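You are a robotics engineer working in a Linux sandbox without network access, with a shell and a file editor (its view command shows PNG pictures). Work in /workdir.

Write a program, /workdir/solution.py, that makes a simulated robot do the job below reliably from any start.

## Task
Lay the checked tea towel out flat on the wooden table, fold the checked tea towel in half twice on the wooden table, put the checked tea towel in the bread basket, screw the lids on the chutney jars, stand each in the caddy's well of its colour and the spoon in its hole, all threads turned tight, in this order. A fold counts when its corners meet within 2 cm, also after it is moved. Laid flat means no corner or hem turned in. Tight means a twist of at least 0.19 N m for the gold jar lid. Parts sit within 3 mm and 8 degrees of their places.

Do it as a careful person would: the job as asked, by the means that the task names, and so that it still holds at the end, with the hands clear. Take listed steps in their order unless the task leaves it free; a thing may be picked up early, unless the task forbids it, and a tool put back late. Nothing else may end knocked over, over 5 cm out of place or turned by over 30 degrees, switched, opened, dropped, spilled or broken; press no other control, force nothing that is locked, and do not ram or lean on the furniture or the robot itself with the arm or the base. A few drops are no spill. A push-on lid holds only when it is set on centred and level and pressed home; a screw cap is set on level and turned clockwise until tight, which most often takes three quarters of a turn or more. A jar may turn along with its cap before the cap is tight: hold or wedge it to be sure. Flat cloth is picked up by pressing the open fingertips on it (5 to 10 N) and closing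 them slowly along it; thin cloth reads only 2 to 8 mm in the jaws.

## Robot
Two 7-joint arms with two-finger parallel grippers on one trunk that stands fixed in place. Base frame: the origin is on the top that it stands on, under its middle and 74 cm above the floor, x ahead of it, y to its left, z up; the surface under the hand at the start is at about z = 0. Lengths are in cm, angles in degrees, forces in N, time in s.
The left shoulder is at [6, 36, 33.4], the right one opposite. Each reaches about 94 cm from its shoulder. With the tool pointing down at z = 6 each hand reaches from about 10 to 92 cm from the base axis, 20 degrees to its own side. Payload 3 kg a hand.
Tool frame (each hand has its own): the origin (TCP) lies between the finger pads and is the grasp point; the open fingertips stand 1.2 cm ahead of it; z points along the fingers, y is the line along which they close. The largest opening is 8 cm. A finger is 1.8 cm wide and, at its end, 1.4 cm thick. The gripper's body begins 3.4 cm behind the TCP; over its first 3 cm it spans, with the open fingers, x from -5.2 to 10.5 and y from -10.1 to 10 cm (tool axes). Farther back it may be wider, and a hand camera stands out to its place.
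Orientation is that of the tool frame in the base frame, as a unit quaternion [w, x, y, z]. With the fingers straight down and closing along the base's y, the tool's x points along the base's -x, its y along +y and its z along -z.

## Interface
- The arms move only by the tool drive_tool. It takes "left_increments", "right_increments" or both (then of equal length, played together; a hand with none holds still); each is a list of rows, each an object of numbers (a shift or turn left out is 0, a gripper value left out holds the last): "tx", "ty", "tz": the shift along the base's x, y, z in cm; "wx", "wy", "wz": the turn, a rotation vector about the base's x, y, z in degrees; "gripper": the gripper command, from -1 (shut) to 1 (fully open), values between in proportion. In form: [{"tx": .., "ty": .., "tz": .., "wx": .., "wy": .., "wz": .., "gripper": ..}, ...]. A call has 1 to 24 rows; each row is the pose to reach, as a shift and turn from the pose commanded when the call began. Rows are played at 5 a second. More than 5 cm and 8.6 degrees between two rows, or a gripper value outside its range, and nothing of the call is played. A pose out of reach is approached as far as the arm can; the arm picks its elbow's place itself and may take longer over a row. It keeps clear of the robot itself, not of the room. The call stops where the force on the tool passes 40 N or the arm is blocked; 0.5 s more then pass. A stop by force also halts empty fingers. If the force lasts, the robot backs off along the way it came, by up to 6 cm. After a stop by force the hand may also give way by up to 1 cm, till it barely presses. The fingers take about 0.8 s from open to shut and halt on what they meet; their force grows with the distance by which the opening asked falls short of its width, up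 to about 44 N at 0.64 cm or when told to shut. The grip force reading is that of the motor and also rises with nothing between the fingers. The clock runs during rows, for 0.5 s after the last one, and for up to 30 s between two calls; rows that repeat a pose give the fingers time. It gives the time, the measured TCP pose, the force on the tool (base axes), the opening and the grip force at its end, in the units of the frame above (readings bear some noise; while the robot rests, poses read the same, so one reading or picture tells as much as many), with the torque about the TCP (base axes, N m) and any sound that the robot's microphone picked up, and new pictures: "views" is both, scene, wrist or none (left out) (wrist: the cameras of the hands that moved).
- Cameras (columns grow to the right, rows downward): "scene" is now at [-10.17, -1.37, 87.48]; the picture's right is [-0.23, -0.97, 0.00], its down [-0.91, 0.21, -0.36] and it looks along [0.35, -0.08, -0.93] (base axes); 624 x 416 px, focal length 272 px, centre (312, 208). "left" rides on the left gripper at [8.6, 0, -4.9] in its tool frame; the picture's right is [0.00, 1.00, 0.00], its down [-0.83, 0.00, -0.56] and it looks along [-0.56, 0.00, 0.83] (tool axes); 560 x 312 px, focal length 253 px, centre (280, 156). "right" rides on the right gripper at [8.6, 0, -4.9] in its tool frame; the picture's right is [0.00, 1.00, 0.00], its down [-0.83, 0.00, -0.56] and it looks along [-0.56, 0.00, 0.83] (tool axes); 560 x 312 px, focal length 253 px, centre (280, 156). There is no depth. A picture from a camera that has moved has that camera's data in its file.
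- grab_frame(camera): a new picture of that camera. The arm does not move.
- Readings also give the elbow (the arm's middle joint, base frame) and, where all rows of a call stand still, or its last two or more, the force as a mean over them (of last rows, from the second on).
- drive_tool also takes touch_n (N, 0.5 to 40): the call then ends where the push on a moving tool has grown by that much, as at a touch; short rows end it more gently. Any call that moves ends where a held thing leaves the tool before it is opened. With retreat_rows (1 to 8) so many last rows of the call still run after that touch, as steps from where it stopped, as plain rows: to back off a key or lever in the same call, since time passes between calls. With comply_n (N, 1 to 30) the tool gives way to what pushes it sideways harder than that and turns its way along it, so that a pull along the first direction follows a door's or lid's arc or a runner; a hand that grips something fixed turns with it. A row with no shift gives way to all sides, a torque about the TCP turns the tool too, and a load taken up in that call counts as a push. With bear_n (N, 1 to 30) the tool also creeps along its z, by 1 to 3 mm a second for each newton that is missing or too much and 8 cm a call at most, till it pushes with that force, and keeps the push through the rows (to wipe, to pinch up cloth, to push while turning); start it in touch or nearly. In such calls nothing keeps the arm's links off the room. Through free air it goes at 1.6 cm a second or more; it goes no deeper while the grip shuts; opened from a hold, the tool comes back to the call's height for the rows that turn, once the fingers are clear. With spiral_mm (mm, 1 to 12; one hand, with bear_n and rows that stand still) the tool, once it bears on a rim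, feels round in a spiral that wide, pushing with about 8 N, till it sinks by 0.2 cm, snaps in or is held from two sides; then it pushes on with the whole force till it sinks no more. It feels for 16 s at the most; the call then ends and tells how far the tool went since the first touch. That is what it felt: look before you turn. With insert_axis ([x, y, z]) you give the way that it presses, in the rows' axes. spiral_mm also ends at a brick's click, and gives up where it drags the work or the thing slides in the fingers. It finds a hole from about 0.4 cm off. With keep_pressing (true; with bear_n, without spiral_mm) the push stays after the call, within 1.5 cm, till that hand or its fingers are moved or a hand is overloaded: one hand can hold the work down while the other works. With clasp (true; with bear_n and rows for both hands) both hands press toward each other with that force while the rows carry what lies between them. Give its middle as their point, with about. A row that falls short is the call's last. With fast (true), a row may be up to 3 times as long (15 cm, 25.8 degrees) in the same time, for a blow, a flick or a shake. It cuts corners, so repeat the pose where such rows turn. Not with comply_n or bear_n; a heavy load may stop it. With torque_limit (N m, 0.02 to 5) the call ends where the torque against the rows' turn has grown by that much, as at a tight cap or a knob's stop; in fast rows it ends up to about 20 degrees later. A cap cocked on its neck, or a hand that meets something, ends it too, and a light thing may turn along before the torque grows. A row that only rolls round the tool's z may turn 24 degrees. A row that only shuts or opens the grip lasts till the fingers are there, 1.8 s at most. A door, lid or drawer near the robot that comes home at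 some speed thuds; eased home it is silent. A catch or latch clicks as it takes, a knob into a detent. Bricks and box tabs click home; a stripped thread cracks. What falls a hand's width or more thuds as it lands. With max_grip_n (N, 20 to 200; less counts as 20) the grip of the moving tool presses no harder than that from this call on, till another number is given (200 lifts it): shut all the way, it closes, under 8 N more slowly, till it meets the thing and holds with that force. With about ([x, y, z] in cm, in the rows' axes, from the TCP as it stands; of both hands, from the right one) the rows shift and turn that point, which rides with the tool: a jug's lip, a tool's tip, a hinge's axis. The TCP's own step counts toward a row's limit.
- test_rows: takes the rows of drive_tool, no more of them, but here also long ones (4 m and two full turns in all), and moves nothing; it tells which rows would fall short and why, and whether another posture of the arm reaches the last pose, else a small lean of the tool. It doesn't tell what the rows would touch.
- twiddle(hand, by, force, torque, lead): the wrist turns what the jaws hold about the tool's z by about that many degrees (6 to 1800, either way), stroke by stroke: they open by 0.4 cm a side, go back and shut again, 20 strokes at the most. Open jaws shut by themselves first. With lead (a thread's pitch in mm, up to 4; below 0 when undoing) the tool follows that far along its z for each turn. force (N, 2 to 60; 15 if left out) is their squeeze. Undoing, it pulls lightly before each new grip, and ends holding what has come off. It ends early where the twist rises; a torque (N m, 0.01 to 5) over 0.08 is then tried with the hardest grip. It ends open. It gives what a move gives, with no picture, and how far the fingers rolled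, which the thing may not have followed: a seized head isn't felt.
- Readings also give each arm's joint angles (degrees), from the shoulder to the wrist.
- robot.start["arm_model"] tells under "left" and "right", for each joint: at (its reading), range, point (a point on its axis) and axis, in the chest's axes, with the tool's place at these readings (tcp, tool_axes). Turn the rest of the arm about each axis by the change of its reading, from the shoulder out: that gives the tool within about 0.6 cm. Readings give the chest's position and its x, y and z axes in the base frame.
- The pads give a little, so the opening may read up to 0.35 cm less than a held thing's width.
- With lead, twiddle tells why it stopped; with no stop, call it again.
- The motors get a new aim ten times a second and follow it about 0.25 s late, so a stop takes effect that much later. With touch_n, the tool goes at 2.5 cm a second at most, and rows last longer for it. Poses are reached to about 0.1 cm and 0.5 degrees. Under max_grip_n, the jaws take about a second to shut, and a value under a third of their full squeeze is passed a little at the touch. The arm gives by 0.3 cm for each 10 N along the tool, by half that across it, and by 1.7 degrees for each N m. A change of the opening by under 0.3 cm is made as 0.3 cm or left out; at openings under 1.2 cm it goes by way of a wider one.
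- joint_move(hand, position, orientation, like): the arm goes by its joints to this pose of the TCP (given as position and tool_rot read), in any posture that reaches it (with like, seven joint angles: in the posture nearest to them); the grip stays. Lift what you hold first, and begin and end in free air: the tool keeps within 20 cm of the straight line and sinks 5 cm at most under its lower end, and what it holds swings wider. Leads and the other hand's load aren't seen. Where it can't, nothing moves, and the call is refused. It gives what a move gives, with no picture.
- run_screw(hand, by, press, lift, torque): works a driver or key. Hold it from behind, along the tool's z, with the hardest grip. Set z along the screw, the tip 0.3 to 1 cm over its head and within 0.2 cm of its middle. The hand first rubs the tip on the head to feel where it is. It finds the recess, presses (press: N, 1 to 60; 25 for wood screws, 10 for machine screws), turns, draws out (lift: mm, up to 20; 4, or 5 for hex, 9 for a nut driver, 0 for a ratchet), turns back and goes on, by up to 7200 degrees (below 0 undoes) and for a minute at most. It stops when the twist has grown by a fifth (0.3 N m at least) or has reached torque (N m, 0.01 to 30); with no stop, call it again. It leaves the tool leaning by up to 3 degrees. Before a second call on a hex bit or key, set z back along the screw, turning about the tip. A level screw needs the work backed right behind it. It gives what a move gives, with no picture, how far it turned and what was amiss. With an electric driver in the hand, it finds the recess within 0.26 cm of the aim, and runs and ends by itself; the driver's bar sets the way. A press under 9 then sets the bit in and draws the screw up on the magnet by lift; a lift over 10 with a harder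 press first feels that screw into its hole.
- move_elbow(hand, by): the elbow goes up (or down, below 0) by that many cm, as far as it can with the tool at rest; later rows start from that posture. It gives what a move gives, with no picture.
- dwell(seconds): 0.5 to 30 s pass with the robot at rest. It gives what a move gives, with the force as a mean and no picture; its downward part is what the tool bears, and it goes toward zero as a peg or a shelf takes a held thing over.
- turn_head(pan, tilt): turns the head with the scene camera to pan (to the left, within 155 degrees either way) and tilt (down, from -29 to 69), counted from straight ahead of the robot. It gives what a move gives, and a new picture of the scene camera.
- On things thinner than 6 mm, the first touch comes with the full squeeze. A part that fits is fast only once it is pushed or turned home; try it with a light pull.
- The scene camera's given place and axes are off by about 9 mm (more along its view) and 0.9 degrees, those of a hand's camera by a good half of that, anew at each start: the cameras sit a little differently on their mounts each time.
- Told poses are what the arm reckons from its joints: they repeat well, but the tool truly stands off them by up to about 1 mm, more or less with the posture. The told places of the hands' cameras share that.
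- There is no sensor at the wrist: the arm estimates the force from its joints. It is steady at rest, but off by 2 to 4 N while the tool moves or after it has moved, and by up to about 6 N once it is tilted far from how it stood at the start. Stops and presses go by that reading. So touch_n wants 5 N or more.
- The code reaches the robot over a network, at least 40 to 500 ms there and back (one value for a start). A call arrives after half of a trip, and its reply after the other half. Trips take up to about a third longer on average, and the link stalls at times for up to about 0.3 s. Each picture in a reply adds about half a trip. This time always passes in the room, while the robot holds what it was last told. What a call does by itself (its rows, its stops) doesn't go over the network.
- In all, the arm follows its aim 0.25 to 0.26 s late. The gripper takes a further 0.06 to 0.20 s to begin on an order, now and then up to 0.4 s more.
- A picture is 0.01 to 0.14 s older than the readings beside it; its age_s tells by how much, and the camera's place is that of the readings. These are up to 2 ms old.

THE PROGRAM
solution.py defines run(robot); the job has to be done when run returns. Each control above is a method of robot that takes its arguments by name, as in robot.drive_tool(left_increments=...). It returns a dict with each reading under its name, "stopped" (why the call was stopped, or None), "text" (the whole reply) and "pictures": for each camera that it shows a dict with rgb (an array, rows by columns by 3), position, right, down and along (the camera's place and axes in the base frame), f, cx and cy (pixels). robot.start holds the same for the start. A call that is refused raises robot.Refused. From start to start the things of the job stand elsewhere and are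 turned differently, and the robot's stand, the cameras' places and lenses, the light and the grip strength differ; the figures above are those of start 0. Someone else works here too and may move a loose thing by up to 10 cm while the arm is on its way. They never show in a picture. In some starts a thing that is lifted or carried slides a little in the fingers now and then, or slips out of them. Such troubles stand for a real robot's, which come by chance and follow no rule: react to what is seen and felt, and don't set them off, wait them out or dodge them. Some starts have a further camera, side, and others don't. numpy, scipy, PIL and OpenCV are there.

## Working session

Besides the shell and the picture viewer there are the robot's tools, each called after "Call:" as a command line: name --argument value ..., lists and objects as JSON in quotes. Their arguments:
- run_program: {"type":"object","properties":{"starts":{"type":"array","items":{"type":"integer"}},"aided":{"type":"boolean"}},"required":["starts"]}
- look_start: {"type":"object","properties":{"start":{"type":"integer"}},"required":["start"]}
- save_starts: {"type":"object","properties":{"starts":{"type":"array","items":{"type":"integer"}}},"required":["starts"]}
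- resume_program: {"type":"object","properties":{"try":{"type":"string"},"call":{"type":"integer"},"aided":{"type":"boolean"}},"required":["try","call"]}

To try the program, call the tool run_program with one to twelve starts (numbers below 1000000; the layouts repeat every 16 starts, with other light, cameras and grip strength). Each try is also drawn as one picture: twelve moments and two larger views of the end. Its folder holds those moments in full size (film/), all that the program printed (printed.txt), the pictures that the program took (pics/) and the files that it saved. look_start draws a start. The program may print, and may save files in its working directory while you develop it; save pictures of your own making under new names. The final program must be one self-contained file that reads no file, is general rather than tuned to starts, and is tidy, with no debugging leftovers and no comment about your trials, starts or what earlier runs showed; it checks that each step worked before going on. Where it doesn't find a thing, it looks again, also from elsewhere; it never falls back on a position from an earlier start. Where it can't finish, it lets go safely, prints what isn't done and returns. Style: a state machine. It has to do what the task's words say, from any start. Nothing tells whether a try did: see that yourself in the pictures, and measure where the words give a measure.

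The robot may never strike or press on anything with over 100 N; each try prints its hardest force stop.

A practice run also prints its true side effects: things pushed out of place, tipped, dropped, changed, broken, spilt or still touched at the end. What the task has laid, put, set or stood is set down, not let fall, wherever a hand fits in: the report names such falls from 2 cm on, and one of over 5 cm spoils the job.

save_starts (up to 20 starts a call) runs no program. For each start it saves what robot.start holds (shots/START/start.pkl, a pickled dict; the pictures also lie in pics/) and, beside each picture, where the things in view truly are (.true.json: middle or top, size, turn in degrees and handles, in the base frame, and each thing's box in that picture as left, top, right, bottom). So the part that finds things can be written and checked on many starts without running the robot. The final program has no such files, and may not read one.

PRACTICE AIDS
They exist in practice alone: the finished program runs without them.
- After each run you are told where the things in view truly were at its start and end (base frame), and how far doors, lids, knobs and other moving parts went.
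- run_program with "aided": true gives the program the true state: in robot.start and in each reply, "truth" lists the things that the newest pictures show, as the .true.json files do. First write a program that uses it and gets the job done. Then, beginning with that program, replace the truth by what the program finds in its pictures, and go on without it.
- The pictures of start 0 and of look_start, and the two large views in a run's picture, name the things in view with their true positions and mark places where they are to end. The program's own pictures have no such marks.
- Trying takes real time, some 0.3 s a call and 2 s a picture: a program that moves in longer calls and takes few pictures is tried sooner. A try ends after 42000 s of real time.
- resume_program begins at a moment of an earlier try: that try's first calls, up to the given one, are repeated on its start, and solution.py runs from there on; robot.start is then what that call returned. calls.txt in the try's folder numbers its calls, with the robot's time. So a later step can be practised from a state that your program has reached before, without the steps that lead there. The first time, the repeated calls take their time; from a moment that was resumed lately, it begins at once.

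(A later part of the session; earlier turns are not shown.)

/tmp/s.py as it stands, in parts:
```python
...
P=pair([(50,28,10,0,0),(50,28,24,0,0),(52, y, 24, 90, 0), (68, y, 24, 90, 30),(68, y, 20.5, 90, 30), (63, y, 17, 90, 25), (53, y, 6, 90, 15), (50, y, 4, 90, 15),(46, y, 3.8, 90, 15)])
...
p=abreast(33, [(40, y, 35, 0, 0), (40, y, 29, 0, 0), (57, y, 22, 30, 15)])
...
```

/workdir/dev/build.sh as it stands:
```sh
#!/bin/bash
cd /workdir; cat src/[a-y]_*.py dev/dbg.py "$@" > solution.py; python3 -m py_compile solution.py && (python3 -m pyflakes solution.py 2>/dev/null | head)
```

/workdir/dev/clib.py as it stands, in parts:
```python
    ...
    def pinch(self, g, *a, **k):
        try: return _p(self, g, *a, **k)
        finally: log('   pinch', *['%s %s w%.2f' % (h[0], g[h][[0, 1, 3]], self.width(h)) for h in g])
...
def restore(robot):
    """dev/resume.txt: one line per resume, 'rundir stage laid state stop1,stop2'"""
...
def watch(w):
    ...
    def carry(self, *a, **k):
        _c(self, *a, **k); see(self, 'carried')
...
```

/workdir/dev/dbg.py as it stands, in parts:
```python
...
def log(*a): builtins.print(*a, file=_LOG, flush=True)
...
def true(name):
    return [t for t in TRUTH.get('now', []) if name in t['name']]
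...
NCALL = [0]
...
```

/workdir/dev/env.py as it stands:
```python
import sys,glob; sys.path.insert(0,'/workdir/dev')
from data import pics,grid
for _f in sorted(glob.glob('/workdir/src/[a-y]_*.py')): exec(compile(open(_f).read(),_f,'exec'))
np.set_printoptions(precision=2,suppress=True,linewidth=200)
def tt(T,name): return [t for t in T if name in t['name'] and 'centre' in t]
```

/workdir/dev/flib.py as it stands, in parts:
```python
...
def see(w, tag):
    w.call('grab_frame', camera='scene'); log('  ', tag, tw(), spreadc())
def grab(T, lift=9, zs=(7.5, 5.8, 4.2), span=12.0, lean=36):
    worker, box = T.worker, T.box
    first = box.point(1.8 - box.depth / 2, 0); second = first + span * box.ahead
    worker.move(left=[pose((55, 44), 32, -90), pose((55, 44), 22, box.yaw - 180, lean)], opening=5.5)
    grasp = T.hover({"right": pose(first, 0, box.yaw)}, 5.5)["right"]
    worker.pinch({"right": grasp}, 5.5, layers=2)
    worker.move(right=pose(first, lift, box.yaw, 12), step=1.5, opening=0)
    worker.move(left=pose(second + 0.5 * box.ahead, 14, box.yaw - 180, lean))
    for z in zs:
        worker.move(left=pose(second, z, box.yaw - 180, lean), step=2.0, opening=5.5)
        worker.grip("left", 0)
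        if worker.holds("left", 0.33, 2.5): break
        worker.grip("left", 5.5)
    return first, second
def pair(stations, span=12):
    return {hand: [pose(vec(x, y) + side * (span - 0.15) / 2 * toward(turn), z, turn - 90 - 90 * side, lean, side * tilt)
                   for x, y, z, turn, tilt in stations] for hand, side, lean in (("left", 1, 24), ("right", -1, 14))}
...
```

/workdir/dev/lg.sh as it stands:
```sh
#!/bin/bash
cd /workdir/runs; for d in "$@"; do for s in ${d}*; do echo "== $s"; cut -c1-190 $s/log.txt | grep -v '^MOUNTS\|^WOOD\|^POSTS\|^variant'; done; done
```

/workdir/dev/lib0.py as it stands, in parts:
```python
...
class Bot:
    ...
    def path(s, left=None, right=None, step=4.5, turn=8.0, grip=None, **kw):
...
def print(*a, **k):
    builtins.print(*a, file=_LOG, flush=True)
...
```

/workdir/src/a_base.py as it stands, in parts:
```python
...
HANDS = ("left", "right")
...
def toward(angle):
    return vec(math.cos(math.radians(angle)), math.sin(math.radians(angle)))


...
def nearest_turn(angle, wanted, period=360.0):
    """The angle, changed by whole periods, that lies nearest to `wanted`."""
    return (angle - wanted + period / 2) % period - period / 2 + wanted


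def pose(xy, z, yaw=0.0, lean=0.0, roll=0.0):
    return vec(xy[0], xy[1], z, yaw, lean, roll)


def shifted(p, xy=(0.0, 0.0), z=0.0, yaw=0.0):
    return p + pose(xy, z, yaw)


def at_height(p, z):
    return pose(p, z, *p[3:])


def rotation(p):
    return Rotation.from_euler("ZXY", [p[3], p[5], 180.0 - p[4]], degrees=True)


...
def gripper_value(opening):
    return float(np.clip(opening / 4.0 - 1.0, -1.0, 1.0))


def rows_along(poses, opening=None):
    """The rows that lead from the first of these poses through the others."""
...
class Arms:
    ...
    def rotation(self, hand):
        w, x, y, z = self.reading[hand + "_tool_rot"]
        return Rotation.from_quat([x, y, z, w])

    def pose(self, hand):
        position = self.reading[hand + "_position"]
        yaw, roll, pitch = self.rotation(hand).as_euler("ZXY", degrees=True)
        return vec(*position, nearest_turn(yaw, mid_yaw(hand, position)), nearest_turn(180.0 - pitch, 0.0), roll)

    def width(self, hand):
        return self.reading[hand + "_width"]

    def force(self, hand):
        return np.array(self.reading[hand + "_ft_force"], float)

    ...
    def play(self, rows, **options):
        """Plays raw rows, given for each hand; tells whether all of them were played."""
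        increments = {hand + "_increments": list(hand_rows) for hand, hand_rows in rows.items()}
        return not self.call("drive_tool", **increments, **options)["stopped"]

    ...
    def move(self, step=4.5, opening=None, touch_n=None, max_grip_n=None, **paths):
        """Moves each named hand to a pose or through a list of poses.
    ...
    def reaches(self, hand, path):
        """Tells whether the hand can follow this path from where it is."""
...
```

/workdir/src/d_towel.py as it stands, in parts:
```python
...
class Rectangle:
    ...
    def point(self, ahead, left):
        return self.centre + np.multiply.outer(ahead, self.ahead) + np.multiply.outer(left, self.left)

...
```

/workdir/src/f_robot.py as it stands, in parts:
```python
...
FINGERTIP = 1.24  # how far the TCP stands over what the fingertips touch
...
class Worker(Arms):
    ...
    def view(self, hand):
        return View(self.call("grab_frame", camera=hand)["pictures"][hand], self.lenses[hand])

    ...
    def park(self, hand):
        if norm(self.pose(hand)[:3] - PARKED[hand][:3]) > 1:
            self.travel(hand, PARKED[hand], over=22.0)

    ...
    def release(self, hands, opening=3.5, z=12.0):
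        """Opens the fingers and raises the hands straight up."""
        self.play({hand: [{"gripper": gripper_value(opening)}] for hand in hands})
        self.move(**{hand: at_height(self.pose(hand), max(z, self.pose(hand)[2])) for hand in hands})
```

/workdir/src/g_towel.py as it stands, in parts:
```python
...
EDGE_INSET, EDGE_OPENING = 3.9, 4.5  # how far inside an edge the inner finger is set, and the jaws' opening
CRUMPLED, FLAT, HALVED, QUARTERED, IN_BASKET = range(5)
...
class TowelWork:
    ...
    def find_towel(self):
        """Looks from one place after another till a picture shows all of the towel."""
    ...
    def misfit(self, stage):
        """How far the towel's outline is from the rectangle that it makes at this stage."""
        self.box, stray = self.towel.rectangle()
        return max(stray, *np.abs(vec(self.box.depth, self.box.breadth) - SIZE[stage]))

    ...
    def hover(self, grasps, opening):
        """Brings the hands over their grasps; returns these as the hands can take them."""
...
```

```bash
cd /workdir
cat >> dev/flib.py <<'E'
def fold2(T, lift, zs, tilt=52, shift=0.25, y=24.0):
    w = T.worker; T.misfit(HALVED); box = T.box; box.centre = box.point(0, -shift)
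    first, second = grab(T, lift, zs); middle = (first + second) / 2
    w.carry(**pair([(*middle, 10, box.yaw, 0), (middle[0], y, 24, box.yaw, 0), (52, y, 24, 90, 0), (72, y, 22, 90, tilt)]), step=2.5)
    w.move(**pair([(x, y, z, 90, tilt) for x, z in ((69, 19.2), (61, 18), (55, 15), (50, 10), (46.5, 7))]), step=2.0, opening=0)
    w.play({h: [{"gripper": gripper_value(2.5)}] for h in HANDS})
    w.move(**{h: [shifted(w.pose(h), (-3, 0), 2.2), shifted(w.pose(h), (-3, 0), 8)] for h in HANDS})
    T.find_towel(); see(w, 'FOLDED'); log('call', NCALL[0])
def basket_truth():
    b = [t for t in true('basket') if 'centre' in t][0]; return np.array(b['centre'][:2]), nearest_turn(b['yaw'] + 90, 0, 180)
def transfer1(T, way):
    w = T.worker; T.misfit(QUARTERED); box = T.box; see(w, ''); c, turn = basket_truth(); w.park('left')
    g = T.hover({'right': pose(box.point(EDGE_INSET - 2.5 - box.depth / 2, 0), 0, box.yaw + 90)}, 5.0)
    w.pinch(g, 5.0, layers=4, sweep=box.ahead); p = w.pose('right')
    w.carry(right=[pose(p, 6, p[3], p[4], -20), pose(p[:2] + 3 * box.ahead, 16, p[3], p[4], -40), pose(p[:2] + 8 * box.ahead, 26, 90, 0, -45)], step=2.5); w.view('right')
    S = [(-14, 25, 45), (-14, 20.5, 45), (-9, 19.5, 45), (-3, 15, 45), (5, 8.5, 42), (10, 6.3, 40)]
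    if way < 0: P = [pose(c - u * toward(turn), z, turn + 90, 15, -t) for u, z, t in S]; via = [pose((38, 5), 27, 90, 0, -45), pose((36, -35), 27, 90, 15, -45)]
    else: P = [pose(c + u * toward(turn), z, turn - 90, -15, -t) for u, z, t in S]; via = [pose((38, 5), 27, 80, 0, -45), pose((36, -45), 27, -20, 0, -45), pose((22, -60), 27, -80, -15, -45)]
    log('reach', w.reaches('right', via + P))
    w.carry(right=via + P[:1]); w.view('right'); w.carry(right=P[1:3], step=2.0); w.view('right'); w.carry(right=P[3:], step=2.0)
    w.play({'right': [{"gripper": gripper_value(2.5)}]}); p = w.pose('right')
    w.move(right=[shifted(p, way * 1.5 * toward(turn), 2.5), shifted(p, way * 1.5 * toward(turn), 12)]); see(w, 'BASKET')
def stack_pinch(w, hand, p, opening, outward, stay, thick=0.42):
    """p: level pose; outward: unit xy toward the outer finger; stay: 1 outer stays, 0 symmetric"""
    side = np.sign(outward @ toward(p[3] + 90))
    def at(k, dz):
        r = math.atan2(thick, k + 1.4)
        return pose(p[:2] + stay * outward * (opening - max(k, .8)) / 2, FINGERTIP + (k / 2 + 1.4) * math.sin(r) + dz, p[3], p[4], -side * math.degrees(r))
    w.move(**{hand: at(opening, 2.5)}, opening=opening); a = at(opening, 2.5)
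    w.play({hand: rows_along([a] + [at(opening, z) for z in (1.5, .8, .45, .3, .2, .1, 0, -.1, -.2, -.27, -.27)])}); log('  F', w.force(hand), w.pose(hand))
    ks = np.r_[np.linspace(opening, 0, 9)[1:], 0, 0]
    rows = rows_along([at(opening, 0)] + [at(k, 0) for k in ks])
    for i, (r, k) in enumerate(zip(rows, ks)): r['gripper'] = gripper_value(k); r['tx'] += .001 * i
    w.play({hand: rows}); log('  F', w.force(hand), w.width(hand))
    w.move(**{hand: at_height(w.pose(hand), 3.5)}, opening=0, step=1.5); log('  w', w.width(hand))
def test5(T, stay, side=5.0):
    w = T.worker; T.misfit(QUARTERED); box = T.box; see(w, 'before')
    g = T.hover({'left': pose(box.point(box.depth / 2 - (5.0 - 3), box.breadth / 2 - side), 0, box.yaw - 90)}, 6)['left']
    stack_pinch(w, 'left', g, 6.0, box.ahead, stay); p = w.pose('left'); w.view('left'); see(w, 'pinched')
    w.carry(left=[shifted(at_height(p, 15), -4 * box.ahead), pose(p[:2] - 14 * box.ahead, 25, -90)], step=2.5); w.view('left')
    y = p[1]; P = lambda x, z, t: pose((x, y), z, -90, 0, t)
    w.carry(left=[P(43, 22, 0), P(45, 18, 0), P(54, 14, 0), P(63, 5, 0), P(66, 2.6, 0)], step=2.0); w.view('left')
    w.play({'left': [{"tx": k / 2, "gripper": gripper_value(k)} for k in (0, 1.25, 2.5, 3.5, 4.5, 4.5)]})
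    w.release(['left'], 4.5); T.find_towel(); see(w, 'END')
E
cat > dev/r4.py <<'E'
def run(robot):
    w, J, T, spec = restore(robot); watch(w); T.find_towel()
    exec(' '.join(spec))
    log('end call', NCALL[0])
E
cat > dev/resume.txt <<'E'
063_start4 2 1 165 fold2(T,9,(5.8,4.2));transfer1(T,-1)
063_start4 2 1 165 fold2(T,7,(4.5,));transfer1(T,1)
067_start4 3 1 206 test5(T,1)
064_start4 3 1 199 test5(T,0)
E
echo 0 > dev/variant.txt; dev/build.sh dev/clib.py dev/flib.py dev/r4.py; tail -3 runs/067_start4/calls.txt | cut -c1-150
python - <<'E'
import sys; sys.path.insert(0,'dev')
exec(open('dev/env.py').read())
print(rotation(pose((0,0),0,-90,0,10)).apply([0,0,1]), rotation(pose((0,0),0,-90,0,10)).apply([0,1,0]))
E
```

```text
204 409.1 s drive_tool
205 409.4 s grab_frame
206 410.0 s grab_frame
[ 0.17 -0.   -0.98] [0.98 0.   0.17]
```

Call:
resume_program --try "063_start4" --call 165 --aided true

```text
start 4: the program crashed; ended at 384 s after 20 calls; force stops 0; side effects: naan towel is still touched; picture: runs/070_start4/film.png
truly, at the start (base frame, cm): checked tea towel middle [22.6, -24.2, 1.8], its own corners [[19.6, -16.6, 0.1], [14.1, -22.2, 2.0], [29.0, -35.4, 0.3], [36.9, -20.6, 0.1]], 31% lying open; wooden table top [36.9, -26.2, 0.0], turned -90.0 degrees; bread basket top [20.5, -56.4, 0.5], turned -84.0 degrees; wooden caddy middle [23.6, 2.9, 1.2], turned -89.0 degrees; cilantro chutney jar middle [30.8, 17.1, 3.0], turned -97.0 degrees; tomato chutney jar middle [23.0, 18.1, 3.0], turned -97.0 degrees; chutney spoon middle [18.8, 15.4, 6.3], turned -97.0 degrees; gold jar lid middle [15.3, 19.1, 1.1], turned -97.0 degrees; gold jar lid middle [7.6, 20.1, 1.1], turned -97.0 degrees; leaflet middle [64.7, -18.5, 13.3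], turned -90.0 degrees; bread basket middle [20.5, -56.4, 2.0], turned -84.0 degrees
truly, at the end (base frame, cm): checked tea towel middle [55.9, 24.7, 3.0], its own corners [[64.5, 31.8, 0.7], [63.6, 32.8, 1.1], [63.2, 32.3, 0.2], [64.3, 32.1, 0.1]], 21% lying open; wooden table top [36.9, -26.2, 0.0], turned -90.0 degrees; wooden caddy middle [23.6, 2.9, 1.2], turned -89.0 degrees; cilantro chutney jar middle [30.1, 17.1, 3.0], turned -97.0 degrees; tomato chutney jar middle [23.0, 18.1, 3.0], turned -97.0 degrees; chutney spoon middle [18.8, 15.4, 6.3], turned -97.0 degrees; gold jar lid middle [15.3, 19.1, 1.1], turned -97.0 degrees; gold jar lid middle [7.6, 20.1, 1.1], turned -97.0 degrees; narrow dish middle [19.2, 18.6, 1.3], turned -97.0 degrees; leaflet middle [64.7, -18.5, 13.3], turned -90.0 degrees
Traceback (most recent call last):
  File "solution.py", line 1686, in run
    exec(' '.join(spec))
    ~~~~^^^^^^^^^^^^^^^^
  File "<string>", line 1, in <module>
  File "solution.py", line 1644, in fold2
    w.move(**pair([(x, y, z, 90, tilt) for x, z in ((69, 19.2), (61, 18), (55, 15), (50, 10), (46.5, 7))]), step=2.0, opening=0)
    ~~~~~~^^^^^^^^^^^^^^^^^^^^^^^^^^^^^^^^^^^^^^^^^^^^^^^^^^^^^^^^^^^^^^^^^^^^^^^^^^^^^^^^^^^^^^^^^^^^^^^^^^^^^^^^^^^^^^^^^^^^^^
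  File "solution.py", line 171, in move
    raise OutOfReach(f"the {hand} hand fell short of {np.round(poses[-1], 1).tolist()}")
<run_path>.OutOfReach: the left hand fell short of [46.5, 29.9, 7.0, -90.0, 24.0, 52.0]
```

Call:
resume_program --try "063_start4" --call 165 --aided true

```text
start 4: the program crashed; ended at 381 s after 20 calls; force stops 0; side effects: naan towel is still touched; picture: runs/071_start4/film.png
truly, at the start (base frame, cm): checked tea towel middle [22.6, -24.2, 1.8], its own corners [[19.6, -16.6, 0.1], [14.1, -22.2, 2.0], [29.0, -35.4, 0.3], [36.9, -20.6, 0.1]], 31% lying open; wooden table top [36.9, -26.2, 0.0], turned -90.0 degrees; bread basket top [20.5, -56.4, 0.5], turned -84.0 degrees; wooden caddy middle [23.6, 2.9, 1.2], turned -89.0 degrees; cilantro chutney jar middle [30.8, 17.1, 3.0], turned -97.0 degrees; tomato chutney jar middle [23.0, 18.1, 3.0], turned -97.0 degrees; chutney spoon middle [18.8, 15.4, 6.3], turned -97.0 degrees; gold jar lid middle [15.3, 19.1, 1.1], turned -97.0 degrees; gold jar lid middle [7.6, 20.1, 1.1], turned -97.0 degrees; leaflet middle [64.7, -18.5, 13.3], turned -90.0 degrees; bread basket middle [20.5, -56.4, 2.0], turned -84.0 degrees
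truly, at the end (base frame, cm): checked tea towel middle [55.7, 24.9, 3.5], its own corners [[63.7, 32.2, 0.6], [62.7, 33.6, 0.8], [62.3, 32.7, 0.1], [63.2, 32.6, 0.1]], 19% lying open; wooden table top [36.9, -26.2, 0.0], turned -90.0 degrees; wooden caddy middle [23.6, 2.9, 1.2], turned -89.0 degrees; cilantro chutney jar middle [30.1, 17.1, 3.0], turned -97.0 degrees; tomato chutney jar middle [23.0, 18.1, 3.0], turned -97.0 degrees; chutney spoon middle [18.8, 15.4, 6.3], turned -97.0 degrees; gold jar lid middle [15.3, 19.1, 1.1], turned -97.0 degrees; gold jar lid middle [7.6, 20.1, 1.1], turned -97.0 degrees; narrow dish middle [19.2, 18.6, 1.3], turned -97.0 degrees; leaflet middle [64.7, -18.5, 13.3], turned -90.0 degrees
Traceback (most recent call last):
  File "solution.py", line 1686, in run
    exec(' '.join(spec))
    ~~~~^^^^^^^^^^^^^^^^
  File "<string>", line 1, in <module>
  File "solution.py", line 1644, in fold2
    w.move(**pair([(x, y, z, 90, tilt) for x, z in ((69, 19.2), (61, 18), (55, 15), (50, 10), (46.5, 7))]), step=2.0, opening=0)
    ~~~~~~^^^^^^^^^^^^^^^^^^^^^^^^^^^^^^^^^^^^^^^^^^^^^^^^^^^^^^^^^^^^^^^^^^^^^^^^^^^^^^^^^^^^^^^^^^^^^^^^^^^^^^^^^^^^^^^^^^^^^^
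  File "solution.py", line 167, in move
    raise Setback(self.reading["stopped"].split(";")[0])
<run_path>.Setback: stopped in row 18 (right hand): the arm was blocked (arm near the robot's body)
```

Call:
resume_program --try "067_start4" --call 206 --aided true

```text
start 4: the program ran to its end; ended at 449 s after 25 calls; force stops 0; side effects: none; picture: runs/072_start4/film.png
truly, at the start (base frame, cm): checked tea towel middle [22.6, -24.2, 1.8], its own corners [[19.6, -16.6, 0.1], [14.1, -22.2, 2.0], [29.0, -35.4, 0.3], [36.9, -20.6, 0.1]], 31% lying open; wooden table top [36.9, -26.2, 0.0], turned -90.0 degrees; bread basket top [20.5, -56.4, 0.5], turned -84.0 degrees; wooden caddy middle [23.6, 2.9, 1.2], turned -89.0 degrees; cilantro chutney jar middle [30.8, 17.1, 3.0], turned -97.0 degrees; tomato chutney jar middle [23.0, 18.1, 3.0], turned -97.0 degrees; chutney spoon middle [18.8, 15.4, 6.3], turned -97.0 degrees; gold jar lid middle [15.3, 19.1, 1.1], turned -97.0 degrees; gold jar lid middle [7.6, 20.1, 1.1], turned -97.0 degrees; leaflet middle [64.7, -18.5, 13.3], turned -90.0 degrees; bread basket middle [20.5, -56.4, 2.0], turned -84.0 degrees
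truly, at the end (base frame, cm): checked tea towel middle [58.8, 26.0, 0.7], its own corners [[71.2, 31.5, 0.1], [71.0, 32.4, 0.4], [54.0, 33.9, 0.2], [64.8, 29.1, 0.1]], 26% lying open; wooden table top [36.9, -26.2, 0.0], turned -90.0 degrees; wooden caddy middle [23.6, 2.9, 1.2], turned -89.0 degrees; cilantro chutney jar middle [30.1, 17.1, 3.0], turned -97.0 degrees; tomato chutney jar middle [23.0, 18.1, 3.0], turned -97.0 degrees; chutney spoon middle [18.3, 15.4, 6.3], turned -96.0 degrees; gold jar lid middle [15.3, 19.1, 1.1], turned -97.0 degrees; gold jar lid middle [7.6, 20.1, 1.1], turned -97.0 degrees; bread basket middle [20.5, -56.4, 2.0], turned -84.0 degrees
```

Call:
resume_program --try "064_start4" --call 199 --aided true

```text
start 4: the program ran to its end; ended at 435 s after 25 calls; force stops 0; side effects: none; picture: runs/073_start4/film.png
truly, at the start (base frame, cm): checked tea towel middle [22.6, -24.2, 1.8], its own corners [[19.6, -16.6, 0.1], [14.1, -22.2, 2.0], [29.0, -35.4, 0.3], [36.9, -20.6, 0.1]], 31% lying open; wooden table top [36.9, -26.2, 0.0], turned -90.0 degrees; bread basket top [20.5, -56.4, 0.5], turned -84.0 degrees; wooden caddy middle [23.6, 2.9, 1.2], turned -89.0 degrees; cilantro chutney jar middle [30.8, 17.1, 3.0], turned -97.0 degrees; tomato chutney jar middle [23.0, 18.1, 3.0], turned -97.0 degrees; chutney spoon middle [18.8, 15.4, 6.3], turned -97.0 degrees; gold jar lid middle [15.3, 19.1, 1.1], turned -97.0 degrees; gold jar lid middle [7.6, 20.1, 1.1], turned -97.0 degrees; leaflet middle [64.7, -18.5, 13.3], turned -90.0 degrees; bread basket middle [20.5, -56.4, 2.0], turned -84.0 degrees
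truly, at the end (base frame, cm): checked tea towel middle [58.5, 26.7, 0.9], its own corners [[70.8, 28.4, 0.4], [71.1, 29.9, 1.7], [53.9, 36.0, 0.2], [70.1, 28.6, 0.1]], 25% lying open; wooden table top [36.9, -26.2, 0.0], turned -90.0 degrees; bread basket top [20.5, -56.4, 0.5], turned -84.0 degrees; wooden caddy middle [23.6, 2.9, 1.2], turned -89.0 degrees; cilantro chutney jar middle [30.1, 17.1, 3.0], turned -97.0 degrees; tomato chutney jar middle [23.0, 18.1, 3.0], turned -97.0 degrees; chutney spoon middle [18.8, 15.4, 6.3], turned -97.0 degrees; gold jar lid middle [15.3, 19.1, 1.1], turned -97.0 degrees; gold jar lid middle [7.6, 20.1, 1.1], turned -97.0 degrees; bread basket middle [20.5, -56.4, 2.0], turned -84.0 degrees
```

```bash
cd /workdir && dev/lg.sh 070 071 072 073 | grep -v '^         open'
```

```text
== 070_start4
['063_start4', '2', '1', '165', 'fold2(T,9,(5.8,4.2));transfer1(T,-1)']
   look l True [51.12 29.32] 16.0x39.7 y0.2 s0.94 e0.84 (58.6,9.2|0.90) (42.9,49.0|0.89) (58.9,49.2|0.88) 
   pinch r [44.92 29.05  0.15] w0.62
   grip left 0 0.45
   carried open 0.08 top 22.7 [[76.5,31.7,3.8],[76.8,33.3,5.1],[74.9,32.7,3.8],[75.1,32.8,3.5]] SPREAD 2.39
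== 071_start4
['063_start4', '2', '1', '165', 'fold2(T,7,(4.5,));transfer1(T,1)']
   look l True [51.12 29.33] 16.0x39.8 y0.2 s0.80 e0.83 (42.9,49.0|0.89) (58.6,9.2|0.88) (58.9,49.3|0.88) 
   pinch r [44.92 29.06  0.15] w0.35
   grip left 0 0.5
   carried open 0.08 top 23.0 [[76.0,31.5,4.2],[75.7,33.2,5.5],[73.9,33.0,4.2],[74.3,32.9,4.0]] SPREAD 2.58
  STOP 381.1 stopped in row 18 (right hand): the arm was blocked (arm near the robot's body); the commanded pose is now the measured one
== 072_start4
['067_start4', '3', '1', '206', 'test5(T,1)']
   look l True [53.94 24.28] 20.6x16.2 y1.9 s0.70 e0.72 (44.2,15.7|0.88) (43.3,32.2|0.88) (63.7,32.8|0.76) 
   before open 0.27 top 3.1 [[63.9,32.0,0.5],[63.3,32.7,1.0],[62.3,32.4,0.2],[63.4,32.2,0.1]] SPREAD 1.68
  F [3.4 1.2 7.2] [ 62.15  27.62   1.44 -87.97  -0.05  -3.08]
  F [ 1.4 -0.2  7.2] 0.66
  w 0.31
   pinched open 0.25 top 5.6 [[66.6,31.2,2.0],[65.4,32.5,5.6],[64.9,32.7,0.6],[65.6,32.0,1.9]] SPREAD 5.03
   carried open 0.11 top 27.5 [[52.8,30.9,24.3],[51.2,32.0,27.5],[53.1,33.2,1.4],[52.6,31.0,24.2]] SPREAD 26.20
   carried open 0.23 top 5.3 [[68.2,31.2,2.1],[65.3,32.3,5.3],[54.0,33.9,0.2],[64.9,29.0,0.1]] SPREAD 14.58
   look l True [59.97 25.25] 21.8x15.9 y-2.3 s2.88 e0.73 (49.5,33.9|0.89) (71.1,32.2|0.88) (49.0,17.4|0.83) 
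   END open 0.26 top 2.6 [[71.2,31.5,0.1],[71.0,32.4,0.4],[54.0,33.9,0.2],[64.8,29.1,0.1]] SPREAD 17.37
end call 231
== 073_start4
['064_start4', '3', '1', '199', 'test5(T,0)']
   look l True [57.19 23.69] 20.3x16.3 y-3.3 s0.54 e0.91 (47.4,32.4|0.90) (46.8,16.0|0.88) (67.1,15.1|0.86) (67.6,31.4|0.85) 
   before open 0.26 top 2.8 [[67.9,30.0,0.5],[67.3,31.3,0.7],[65.9,31.2,0.2],[67.6,30.6,0.1]] SPREAD 2.35
  F [-0.8  0.6  5.7] [ 65.61  26.3    1.44 -93.49   0.1   -3.24]
  F [ 2.  -0.3  3.6] 0.45
  w 0.43
   pinched open 0.24 top 6.6 [[67.1,29.1,3.4],[64.3,29.2,6.6],[68.6,30.8,0.6],[66.2,29.7,2.7]] SPREAD 7.55
   carried open 0.13 top 27.8 [[52.2,30.3,25.6],[48.9,29.5,27.8],[56.8,33.1,0.8],[52.1,30.4,24.5]] SPREAD 28.36
   carried open 0.22 top 5.7 [[67.3,29.2,3.2],[63.7,29.0,5.7],[53.8,36.0,0.2],[66.5,29.7,2.2]] SPREAD 15.41
   look l True [59.17 25.7 ] 21.7x15.6 y-16.6 s3.20 e0.70 (71.8,29.5|0.88) (49.8,36.1|0.70) (48.2,20.4|0.69) 
   END open 0.25 top 2.8 [[70.8,28.4,0.4],[71.1,29.9,1.7],[53.9,36.0,0.2],[70.1,28.6,0.1]] SPREAD 18.53
end call 224
```

```bash
cd /workdir
python - <<'E'
import re
s=open('/workdir/dev/flib.py').read()
s=s.replace("def grab(T, lift=9, zs=(7.5, 5.8, 4.2), span=12.0, lean=36):","def grab(T, lift=9, zs=(7.5, 5.8, 4.2), span=12.0, lean=36, inset=1.8, op=5.5):")
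s=s.replace("first = box.point(1.8 - box.depth / 2, 0); second","first = box.point(inset - box.depth / 2, 0); second")
s=s.replace("""grasp = T.hover({"right": pose(first, 0, box.yaw)}, 5.5)["right"]
    worker.pinch({"right": grasp}, 5.5, layers=2)""","""grasp = T.hover({"right": pose(first, 0, box.yaw)}, op)["right"]
    worker.pinch({"right": grasp}, op, layers=2)""")
s=s.replace("def fold2(T, lift, zs, tilt=52, shift=0.25, y=24.0):","def fold2(T, lift, zs, tilt=44, shift=0.25, y=24.0, span=12, **k):")
s=s.replace("grab(T, lift, zs); middle","grab(T, lift, zs, span, **k); middle")
s=s.replace("(72, y, 22, 90, tilt)]), step","(72, y, 22, 90, tilt)], span), step")
s=s.replace("(46.5, 7))]), step","(46.5, 6.3))], span), step")
s=s.replace("[shifted(w.pose(h), (-3, 0), 2.2), shifted(w.pose(h), (-3, 0), 8)]","[shifted(w.pose(h), (-1.5, 0), 1.5), pose(w.pose(h)[:2] - (1.5, 0), 14, *w.pose(h)[3:5], 0)]")
open('/workdir/dev/flib.py','w').write(s)
E
cat > dev/resume.txt <<'E'
067_start4 3 1 206 transfer1(T,-1)
064_start4 3 1 199 transfer1(T,1)
063_start4 2 1 165 fold2(T,9,(5.8,4.2),inset=1.1,span=12.7);transfer1(T,-1)
063_start4 2 1 165 fold2(T,9,(5.8,4.2),inset=1.4,span=12.5,op=7);transfer1(T,1)
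E
echo 0 > dev/variant.txt; dev/build.sh dev/clib.py dev/flib.py dev/r4.py; sed -i 's/^    exec(/    try: exec(/; s/^    log(.end call/    except Setback as e: log("SETBACK", e)\n    log('"'"'end call/' dev/r4.py; cat dev/r4.py; dev/build.sh dev/clib.py dev/flib.py dev/r4.py
```

```text
def run(robot):
    w, J, T, spec = restore(robot); watch(w); T.find_towel()
    try: exec(' '.join(spec))
    except Setback as e: log("SETBACK", e)
    log('end call', NCALL[0])
```

Call:
resume_program --try "067_start4" --call 206 --aided true

```text
start 4: the program ran to its end; ended at 436 s after 14 calls; force stops 0; side effects: naan towel is still touched; picture: runs/074_start4/film.png
truly, at the start (base frame, cm): checked tea towel middle [22.6, -24.2, 1.8], its own corners [[19.6, -16.6, 0.1], [14.1, -22.2, 2.0], [29.0, -35.4, 0.3], [36.9, -20.6, 0.1]], 31% lying open; wooden table top [36.9, -26.2, 0.0], turned -90.0 degrees; bread basket top [20.5, -56.4, 0.5], turned -84.0 degrees; wooden caddy middle [23.6, 2.9, 1.2], turned -89.0 degrees; cilantro chutney jar middle [30.8, 17.1, 3.0], turned -97.0 degrees; tomato chutney jar middle [23.0, 18.1, 3.0], turned -97.0 degrees; chutney spoon middle [18.8, 15.4, 6.3], turned -97.0 degrees; gold jar lid middle [15.3, 19.1, 1.1], turned -97.0 degrees; gold jar lid middle [7.6, 20.1, 1.1], turned -97.0 degrees; leaflet middle [64.7, -18.5, 13.3], turned -90.0 degrees; bread basket middle [20.5, -56.4, 2.0], turned -84.0 degrees
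truly, at the end (base frame, cm): checked tea towel middle [53.6, 24.7, 3.3], its own corners [[62.3, 31.7, 0.7], [60.5, 32.8, 1.1], [60.8, 32.3, 0.2], [61.9, 32.1, 0.1]], 21% lying open; wooden table top [36.9, -26.2, 0.0], turned -90.0 degrees; bread basket top [20.5, -56.4, 0.5], turned -84.0 degrees; wooden caddy middle [23.6, 2.9, 1.2], turned -89.0 degrees; cilantro chutney jar middle [30.1, 17.1, 3.0], turned -97.0 degrees; tomato chutney jar middle [23.0, 18.1, 3.0], turned -97.0 degrees; chutney spoon middle [18.3, 15.4, 6.3], turned -96.0 degrees; gold jar lid middle [15.3, 19.1, 1.1], turned -97.0 degrees; gold jar lid middle [7.6, 20.1, 1.1], turned -97.0 degrees; narrow dish middle [19.2, 18.6, 1.3], turned -97.0 degrees
```

Call:
resume_program --try "064_start4" --call 199 --aided true

```text
start 4: the program ran to its end; ended at 447 s after 28 calls; force stops 0; side effects: none; picture: runs/075_start4/film.png
truly, at the start (base frame, cm): checked tea towel middle [22.6, -24.2, 1.8], its own corners [[19.6, -16.6, 0.1], [14.1, -22.2, 2.0], [29.0, -35.4, 0.3], [36.9, -20.6, 0.1]], 31% lying open; wooden table top [36.9, -26.2, 0.0], turned -90.0 degrees; bread basket top [20.5, -56.4, 0.5], turned -84.0 degrees; wooden caddy middle [23.6, 2.9, 1.2], turned -89.0 degrees; cilantro chutney jar middle [30.8, 17.1, 3.0], turned -97.0 degrees; tomato chutney jar middle [23.0, 18.1, 3.0], turned -97.0 degrees; chutney spoon middle [18.8, 15.4, 6.3], turned -97.0 degrees; gold jar lid middle [15.3, 19.1, 1.1], turned -97.0 degrees; gold jar lid middle [7.6, 20.1, 1.1], turned -97.0 degrees; leaflet middle [64.7, -18.5, 13.3], turned -90.0 degrees; bread basket middle [20.5, -56.4, 2.0], turned -84.0 degrees
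truly, at the end (base frame, cm): checked tea towel middle [21.8, -54.5, 1.0], its own corners [[11.8, -60.9, 1.4], [12.6, -62.0, 1.8], [12.5, -61.8, 0.8], [11.8, -61.3, 0.9]], 26% lying open; wooden table top [36.9, -26.2, 0.0], turned -90.0 degrees; bread basket top [20.5, -56.4, 0.5], turned -84.0 degrees; wooden caddy middle [23.6, 2.9, 1.2], turned -89.0 degrees; cilantro chutney jar middle [30.1, 17.1, 3.0], turned -97.0 degrees; tomato chutney jar middle [23.0, 18.1, 3.0], turned -97.0 degrees; chutney spoon middle [18.8, 15.4, 6.3], turned -97.0 degrees; gold jar lid middle [15.3, 19.1, 1.1], turned -97.0 degrees; gold jar lid middle [7.6, 20.1, 1.1], turned -97.0 degrees; bread basket middle [20.5, -56.4, 2.0], turned -84.0 degrees
```

Call:
resume_program --try "063_start4" --call 165 --aided true

```text
start 4: the program ran to its end; ended at 417 s after 39 calls; force stops 0; side effects: naan towel is still touched; picture: runs/076_start4/film.png
truly, at the start (base frame, cm): checked tea towel middle [22.6, -24.2, 1.8], its own corners [[19.6, -16.6, 0.1], [14.1, -22.2, 2.0], [29.0, -35.4, 0.3], [36.9, -20.6, 0.1]], 31% lying open; wooden table top [36.9, -26.2, 0.0], turned -90.0 degrees; bread basket top [20.5, -56.4, 0.5], turned -84.0 degrees; wooden caddy middle [23.6, 2.9, 1.2], turned -89.0 degrees; cilantro chutney jar middle [30.8, 17.1, 3.0], turned -97.0 degrees; tomato chutney jar middle [23.0, 18.1, 3.0], turned -97.0 degrees; chutney spoon middle [18.8, 15.4, 6.3], turned -97.0 degrees; gold jar lid middle [15.3, 19.1, 1.1], turned -97.0 degrees; gold jar lid middle [7.6, 20.1, 1.1], turned -97.0 degrees; leaflet middle [64.7, -18.5, 13.3], turned -90.0 degrees; bread basket middle [20.5, -56.4, 2.0], turned -84.0 degrees
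truly, at the end (base frame, cm): checked tea towel middle [54.4, 24.6, 1.4], its own corners [[64.3, 31.3, 0.8], [62.6, 32.9, 0.9], [63.1, 31.8, 0.2], [64.3, 31.5, 0.1]], 24% lying open; wooden caddy middle [23.6, 2.9, 1.2], turned -89.0 degrees; cilantro chutney jar middle [29.9, 17.1, 3.0], turned -97.0 degrees; tomato chutney jar middle [22.8, 18.1, 3.0], turned -97.0 degrees; chutney spoon middle [18.1, 15.4, 6.3], turned -98.0 degrees; gold jar lid middle [15.1, 19.1, 1.1], turned -97.0 degrees; gold jar lid middle [7.3, 20.1, 1.1], turned -97.0 degrees; narrow dish middle [18.9, 18.6, 1.3], turned -97.0 degrees
```

Call:
resume_program --try "063_start4" --call 165 --aided true

```text
start 4: the program ran to its end; ended at 386 s after 23 calls; force stops 0; side effects: naan towel is still touched; picture: runs/077_start4/film.png
truly, at the start (base frame, cm): checked tea towel middle [22.6, -24.2, 1.8], its own corners [[19.6, -16.6, 0.1], [14.1, -22.2, 2.0], [29.0, -35.4, 0.3], [36.9, -20.6, 0.1]], 31% lying open; wooden table top [36.9, -26.2, 0.0], turned -90.0 degrees; bread basket top [20.5, -56.4, 0.5], turned -84.0 degrees; wooden caddy middle [23.6, 2.9, 1.2], turned -89.0 degrees; cilantro chutney jar middle [30.8, 17.1, 3.0], turned -97.0 degrees; tomato chutney jar middle [23.0, 18.1, 3.0], turned -97.0 degrees; chutney spoon middle [18.8, 15.4, 6.3], turned -97.0 degrees; gold jar lid middle [15.3, 19.1, 1.1], turned -97.0 degrees; gold jar lid middle [7.6, 20.1, 1.1], turned -97.0 degrees; leaflet middle [64.7, -18.5, 13.3], turned -90.0 degrees; bread basket middle [20.5, -56.4, 2.0], turned -84.0 degrees
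truly, at the end (base frame, cm): checked tea towel middle [72.6, 21.0, 12.3], its own corners [[74.8, 25.0, 1.6], [76.5, 27.2, 2.9], [70.6, 22.8, 0.6], [72.7, 24.4, 0.7]], 12% lying open; wooden caddy middle [23.6, 2.9, 1.2], turned -89.0 degrees; cilantro chutney jar middle [30.1, 17.1, 3.0], turned -97.0 degrees; tomato chutney jar middle [23.0, 18.1, 3.0], turned -97.0 degrees; chutney spoon middle [18.8, 15.4, 6.3], turned -97.0 degrees; gold jar lid middle [15.3, 19.1, 1.1], turned -97.0 degrees; gold jar lid middle [7.6, 20.1, 1.1], turned -97.0 degrees; leaflet middle [64.7, -18.5, 13.3], turned -90.0 degrees
```

```bash
cd /workdir && dev/lg.sh 074 075 076 077 | grep -v '^         open'
```

```text
== 074_start4
['067_start4', '3', '1', '206', 'transfer1(T,-1)']
   look l True [53.92 24.28] 20.6x16.2 y2.0 s0.72 e0.74 (43.3,32.2|0.88) (44.1,15.5|0.86) (63.8,32.6|0.79) 
    open 0.27 top 3.1 [[63.9,32.0,0.5],[63.3,32.7,1.0],[62.3,32.4,0.2],[63.4,32.2,0.1]] SPREAD 1.68
  STOP 430.4 stopped in row 6 (right hand): the held thing left the tool; the commanded pose is now the measured one
   pinch r [45.02 23.97 91.97] w0.34
SETBACK the right hand fell short of [54.9, 24.5, 26.0, 90.0, 0.0, -45.0]
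end call 220
== 075_start4
['064_start4', '3', '1', '199', 'transfer1(T,1)']
   look l True [57.19 23.69] 20.3x16.3 y-3.3 s0.54 e0.91 (47.4,32.4|0.90) (46.8,16.0|0.88) (67.1,15.1|0.86) (67.6,31.4|0.85) 
    open 0.26 top 2.8 [[67.9,30.0,0.5],[67.3,31.3,0.7],[65.9,31.2,0.2],[67.6,30.6,0.1]] SPREAD 2.35
   pinch r [48.44 24.19 86.71] w0.52
   carried open 0.09 top 26.1 [[60.4,29.1,6.1],[60.1,30.1,7.0],[57.7,27.8,5.8],[58.5,28.2,5.5]] SPREAD 3.53
reach True
   carried open 0.08 top 25.2 [[4.6,-61.0,4.5],[4.9,-62.2,5.5],[7.6,-60.7,4.5],[6.4,-61.1,4.1]] SPREAD 3.25
   carried open 0.12 top 19.7 [[3.7,-60.5,0.2],[4.3,-61.7,0.9],[4.8,-61.3,0.1],[3.9,-60.9,0.1]] SPREAD 1.51
   carried open 0.24 top 6.6 [[11.9,-60.9,1.5],[12.6,-62.0,1.8],[12.5,-61.8,0.8],[11.8,-61.3,0.9]] SPREAD 1.39
   BASKET open 0.26 top 3.8 [[11.8,-60.9,1.4],[12.6,-62.0,1.8],[12.5,-61.8,0.8],[11.8,-61.3,0.9]] SPREAD 1.42
end call 227
== 076_start4
['063_start4', '2', '1', '165', 'fold2(T,9,(5.8,4.2),inset=1.1,span=12.7);transfer1(T,-1)']
   look l True [51.11 29.32] 16.0x39.7 y0.1 s0.95 e0.84 (58.6,9.2|0.90) (42.9,49.0|0.89) (58.9,49.2|0.87) 
   pinch r [44.22 29.05  0.14] w0.63
   grip left 0 0.45
   carried open 0.07 top 22.6 [[75.6,30.9,3.0],[75.6,32.5,4.2],[74.0,32.0,2.9],[74.1,32.0,2.4]] SPREAD 2.40
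   look l True [54.12 24.23] 20.8x16.4 y1.2 s0.78 e0.86 (43.5,32.2|0.89) (44.1,15.5|0.80) (63.7,33.1|0.77) (65.2,16.9|0.62) 
   FOLDED open 0.27 top 2.4 [[64.3,31.6,0.6],[63.3,32.9,0.7],[62.9,31.8,0.2],[64.1,31.6,0.1]] SPREAD 1.64
call 193
    open 0.27 top 2.4 [[64.3,31.6,0.6],[63.3,32.9,0.7],[62.9,31.8,0.2],[64.1,31.6,0.1]] SPREAD 1.64
  STOP 412.0 stopped in row 6 (right hand): the held thing left the tool; the commanded pose is now the measured one
   pinch r [45.13 24.05 91.15] w0.32
SETBACK the right hand fell short of [55.3, 24.3, 26.0, 90.0, 0.0, -45.0]
end call 204
== 077_start4
['063_start4', '2', '1', '165', 'fold2(T,9,(5.8,4.2),inset=1.4,span=12.5,op=7);transfer1(T,1)']
   look l True [51.12 29.32] 16.0x39.7 y0.2 s0.94 e0.84 (58.6,9.2|0.90) (42.9,49.0|0.89) (58.9,49.2|0.88) 
   pinch r [44.52 29.05  0.15] w0.76
   grip left 0 0.0
   grip left 5.5 5.47
   grip left 0 0.0
   grip left 5.5 5.53
SETBACK the left hand has no hold on the towel
end call 188
```

View /workdir/runs/076_start4/film.png

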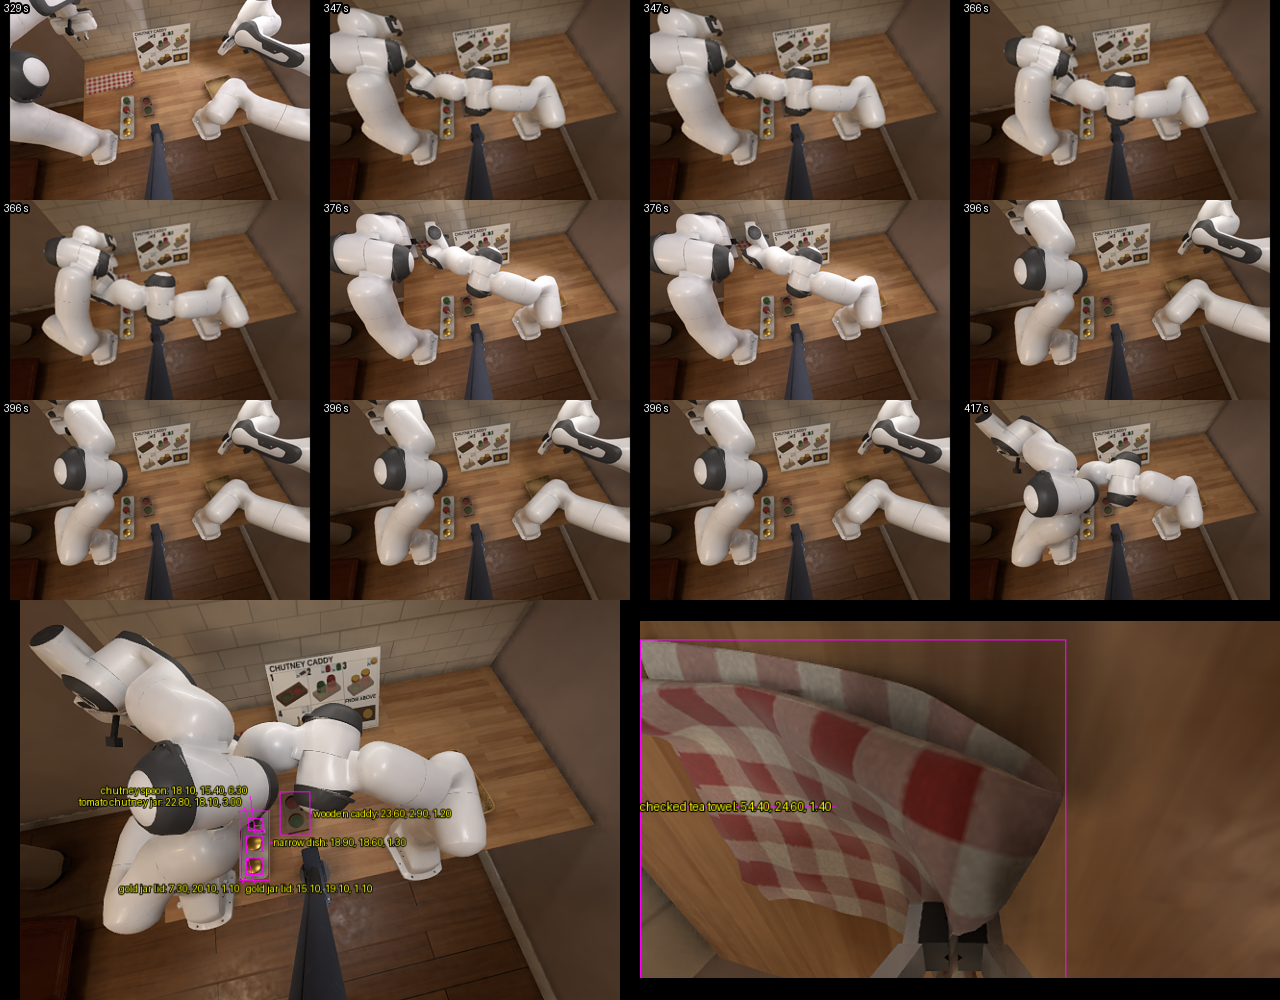

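```bash
cd /workdir && cat dev/kin.py; ls runs/077_start4/pics runs/076_start4/pics | grep png | tr '\n' ' '
```

```text
import numpy as np, pickle
from scipy.spatial.transform import Rotation as Rot
from scipy.optimize import least_squares
st=pickle.load(open('/workdir/shots/0/start.pkl','rb'))
AM=st['arm_model']; CH=np.array([0,0,33.4])
def rotm(a,t):
    K=np.array([[0,-a[2],a[1]],[a[2],0,-a[0]],[-a[1],a[0],0]]); return np.eye(3)+np.sin(t)*K+(1-np.cos(t))*K@K
def fk(h,q):
    m=AM[h]; R=np.eye(3); t=np.zeros(3); pts=[]; axs=[]
    for i in range(7):
        a=np.array(m['axis'][i]); a=a/np.linalg.norm(a); p=np.array(m['point'][i])
        pts.append(R@p+t+CH); axs.append(R@a)
        Ri=rotm(a,np.radians(q[i]-m['at'][i]))
        t=R@(p-Ri@p)+t; R=R@Ri
    return R@np.array(m['tcp'])+t+CH, R@np.array(m['tool_axes']).T, np.array(pts), np.array(axs)
def ik(h,p,R,q0,margin=3,w=0.002):
    rg=np.array(AM[h]['range']); lo=rg[:,0]+margin; hi=rg[:,1]-margin
    q0=np.clip(q0,lo+.01,hi-.01)
    def f(q):
        pp,RR,_,_=fk(h,q)
        return np.r_[pp-p, 20*Rot.from_matrix(RR@R.T).as_rotvec(), w*(q-q0)]
    r=least_squares(f,q0,bounds=(lo,hi))
    return r.x, np.linalg.norm(r.fun[:6])
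def down(yaw=0.0, lean=0.0, roll=0.0):
    return (Rot.from_euler('z', yaw, degrees=True) * Rot.from_euler('y', -lean, degrees=True) * Rot.from_euler('x', roll, degrees=True)* Rot.from_quat([0, 1, 0, 0]))
if __name__=='__main__':
    print(fk('left',[45.3, -32.5, 14.5, 170.9, 23.4, 50.0, 40.3])[:3])
    print(fk('right',[-22.3, -98.8, 72.8, 173.7, 76.3, 91.7, -16.0])[:3])
    for z in (1,6,12,20,30,40):
        s=''
        for r in (16,20,22,24,26,28,30,32,34,70,75,80):
            q,e=ik('right',np.array([6+r,-36,z]),down().as_matrix(),np.array([0,10,0,150,0,30,0.]))
            s+=f' r{r}:{e:.1f}({q[1]:.0f},{q[3]:.0f},{q[4]:.0f})'
        print(z,s)
202_left.png 205_left.png 219_left.png 223_scene.png 231_left.png 232_scene.png 233_scene.png 202_left.png 205_left.png 219_left.png 223_left.png 
```

```bash
cd /workdir
python -c "
from PIL import Image
fs=['077_start4/pics/219','077_start4/pics/223','076_start4/pics/219']
ims=[Image.open(f'runs/{i}_left.png').rotate(180) for i in fs]
w,h=ims[0].size
M=Image.new('RGB',(w*3,h))
for k,im in enumerate(ims): M.paste(im,(k*w,0))
M.save('/tmp/m.png')
"
```

```text
(no output)
```

View /tmp/m.png

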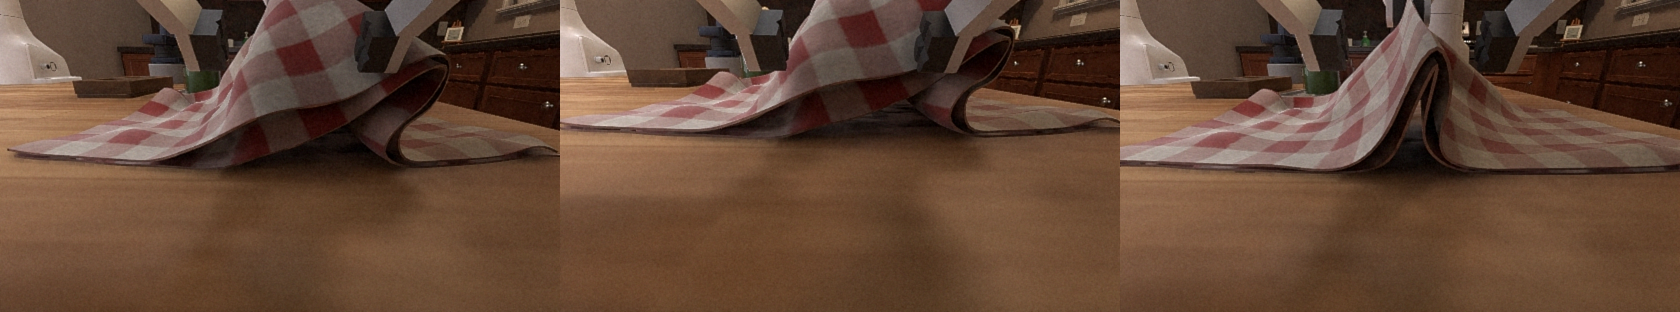

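```bash
cd /workdir && ls runs/075_start4/pics | grep png | tr '\n' ' '; python -c "
from PIL import Image
import glob
fs=sorted(glob.glob('runs/075_start4/pics/*_right.png'))
F=Image.open('runs/075_start4/film.png')
ims=[Image.open(f).rotate(180) for f in fs]
M=Image.new('RGB',(1680,312+400))
for k,im in enumerate(ims[:3]): M.paste(im,(k*560,0))
M.paste(F.crop((0,600,1280,1000)),(0,312))
M.paste(Image.open('shots/0/pics/000_scene.png').crop((330,150,624,416)).resize((400,362)),(1280,312))
M.save('/tmp/m.png')
" ; ls shots/0/pics
```

```text
241_left.png 244_left.png 245_scene.png 256_scene.png 257_right.png 261_scene.png 262_right.png 264_scene.png 265_right.png 267_scene.png 270_scene.png 000_left.json
000_left.png
000_left.true.json
000_right.json
000_right.png
000_right.true.json
000_scene.json
000_scene.png
000_scene.true.json
```

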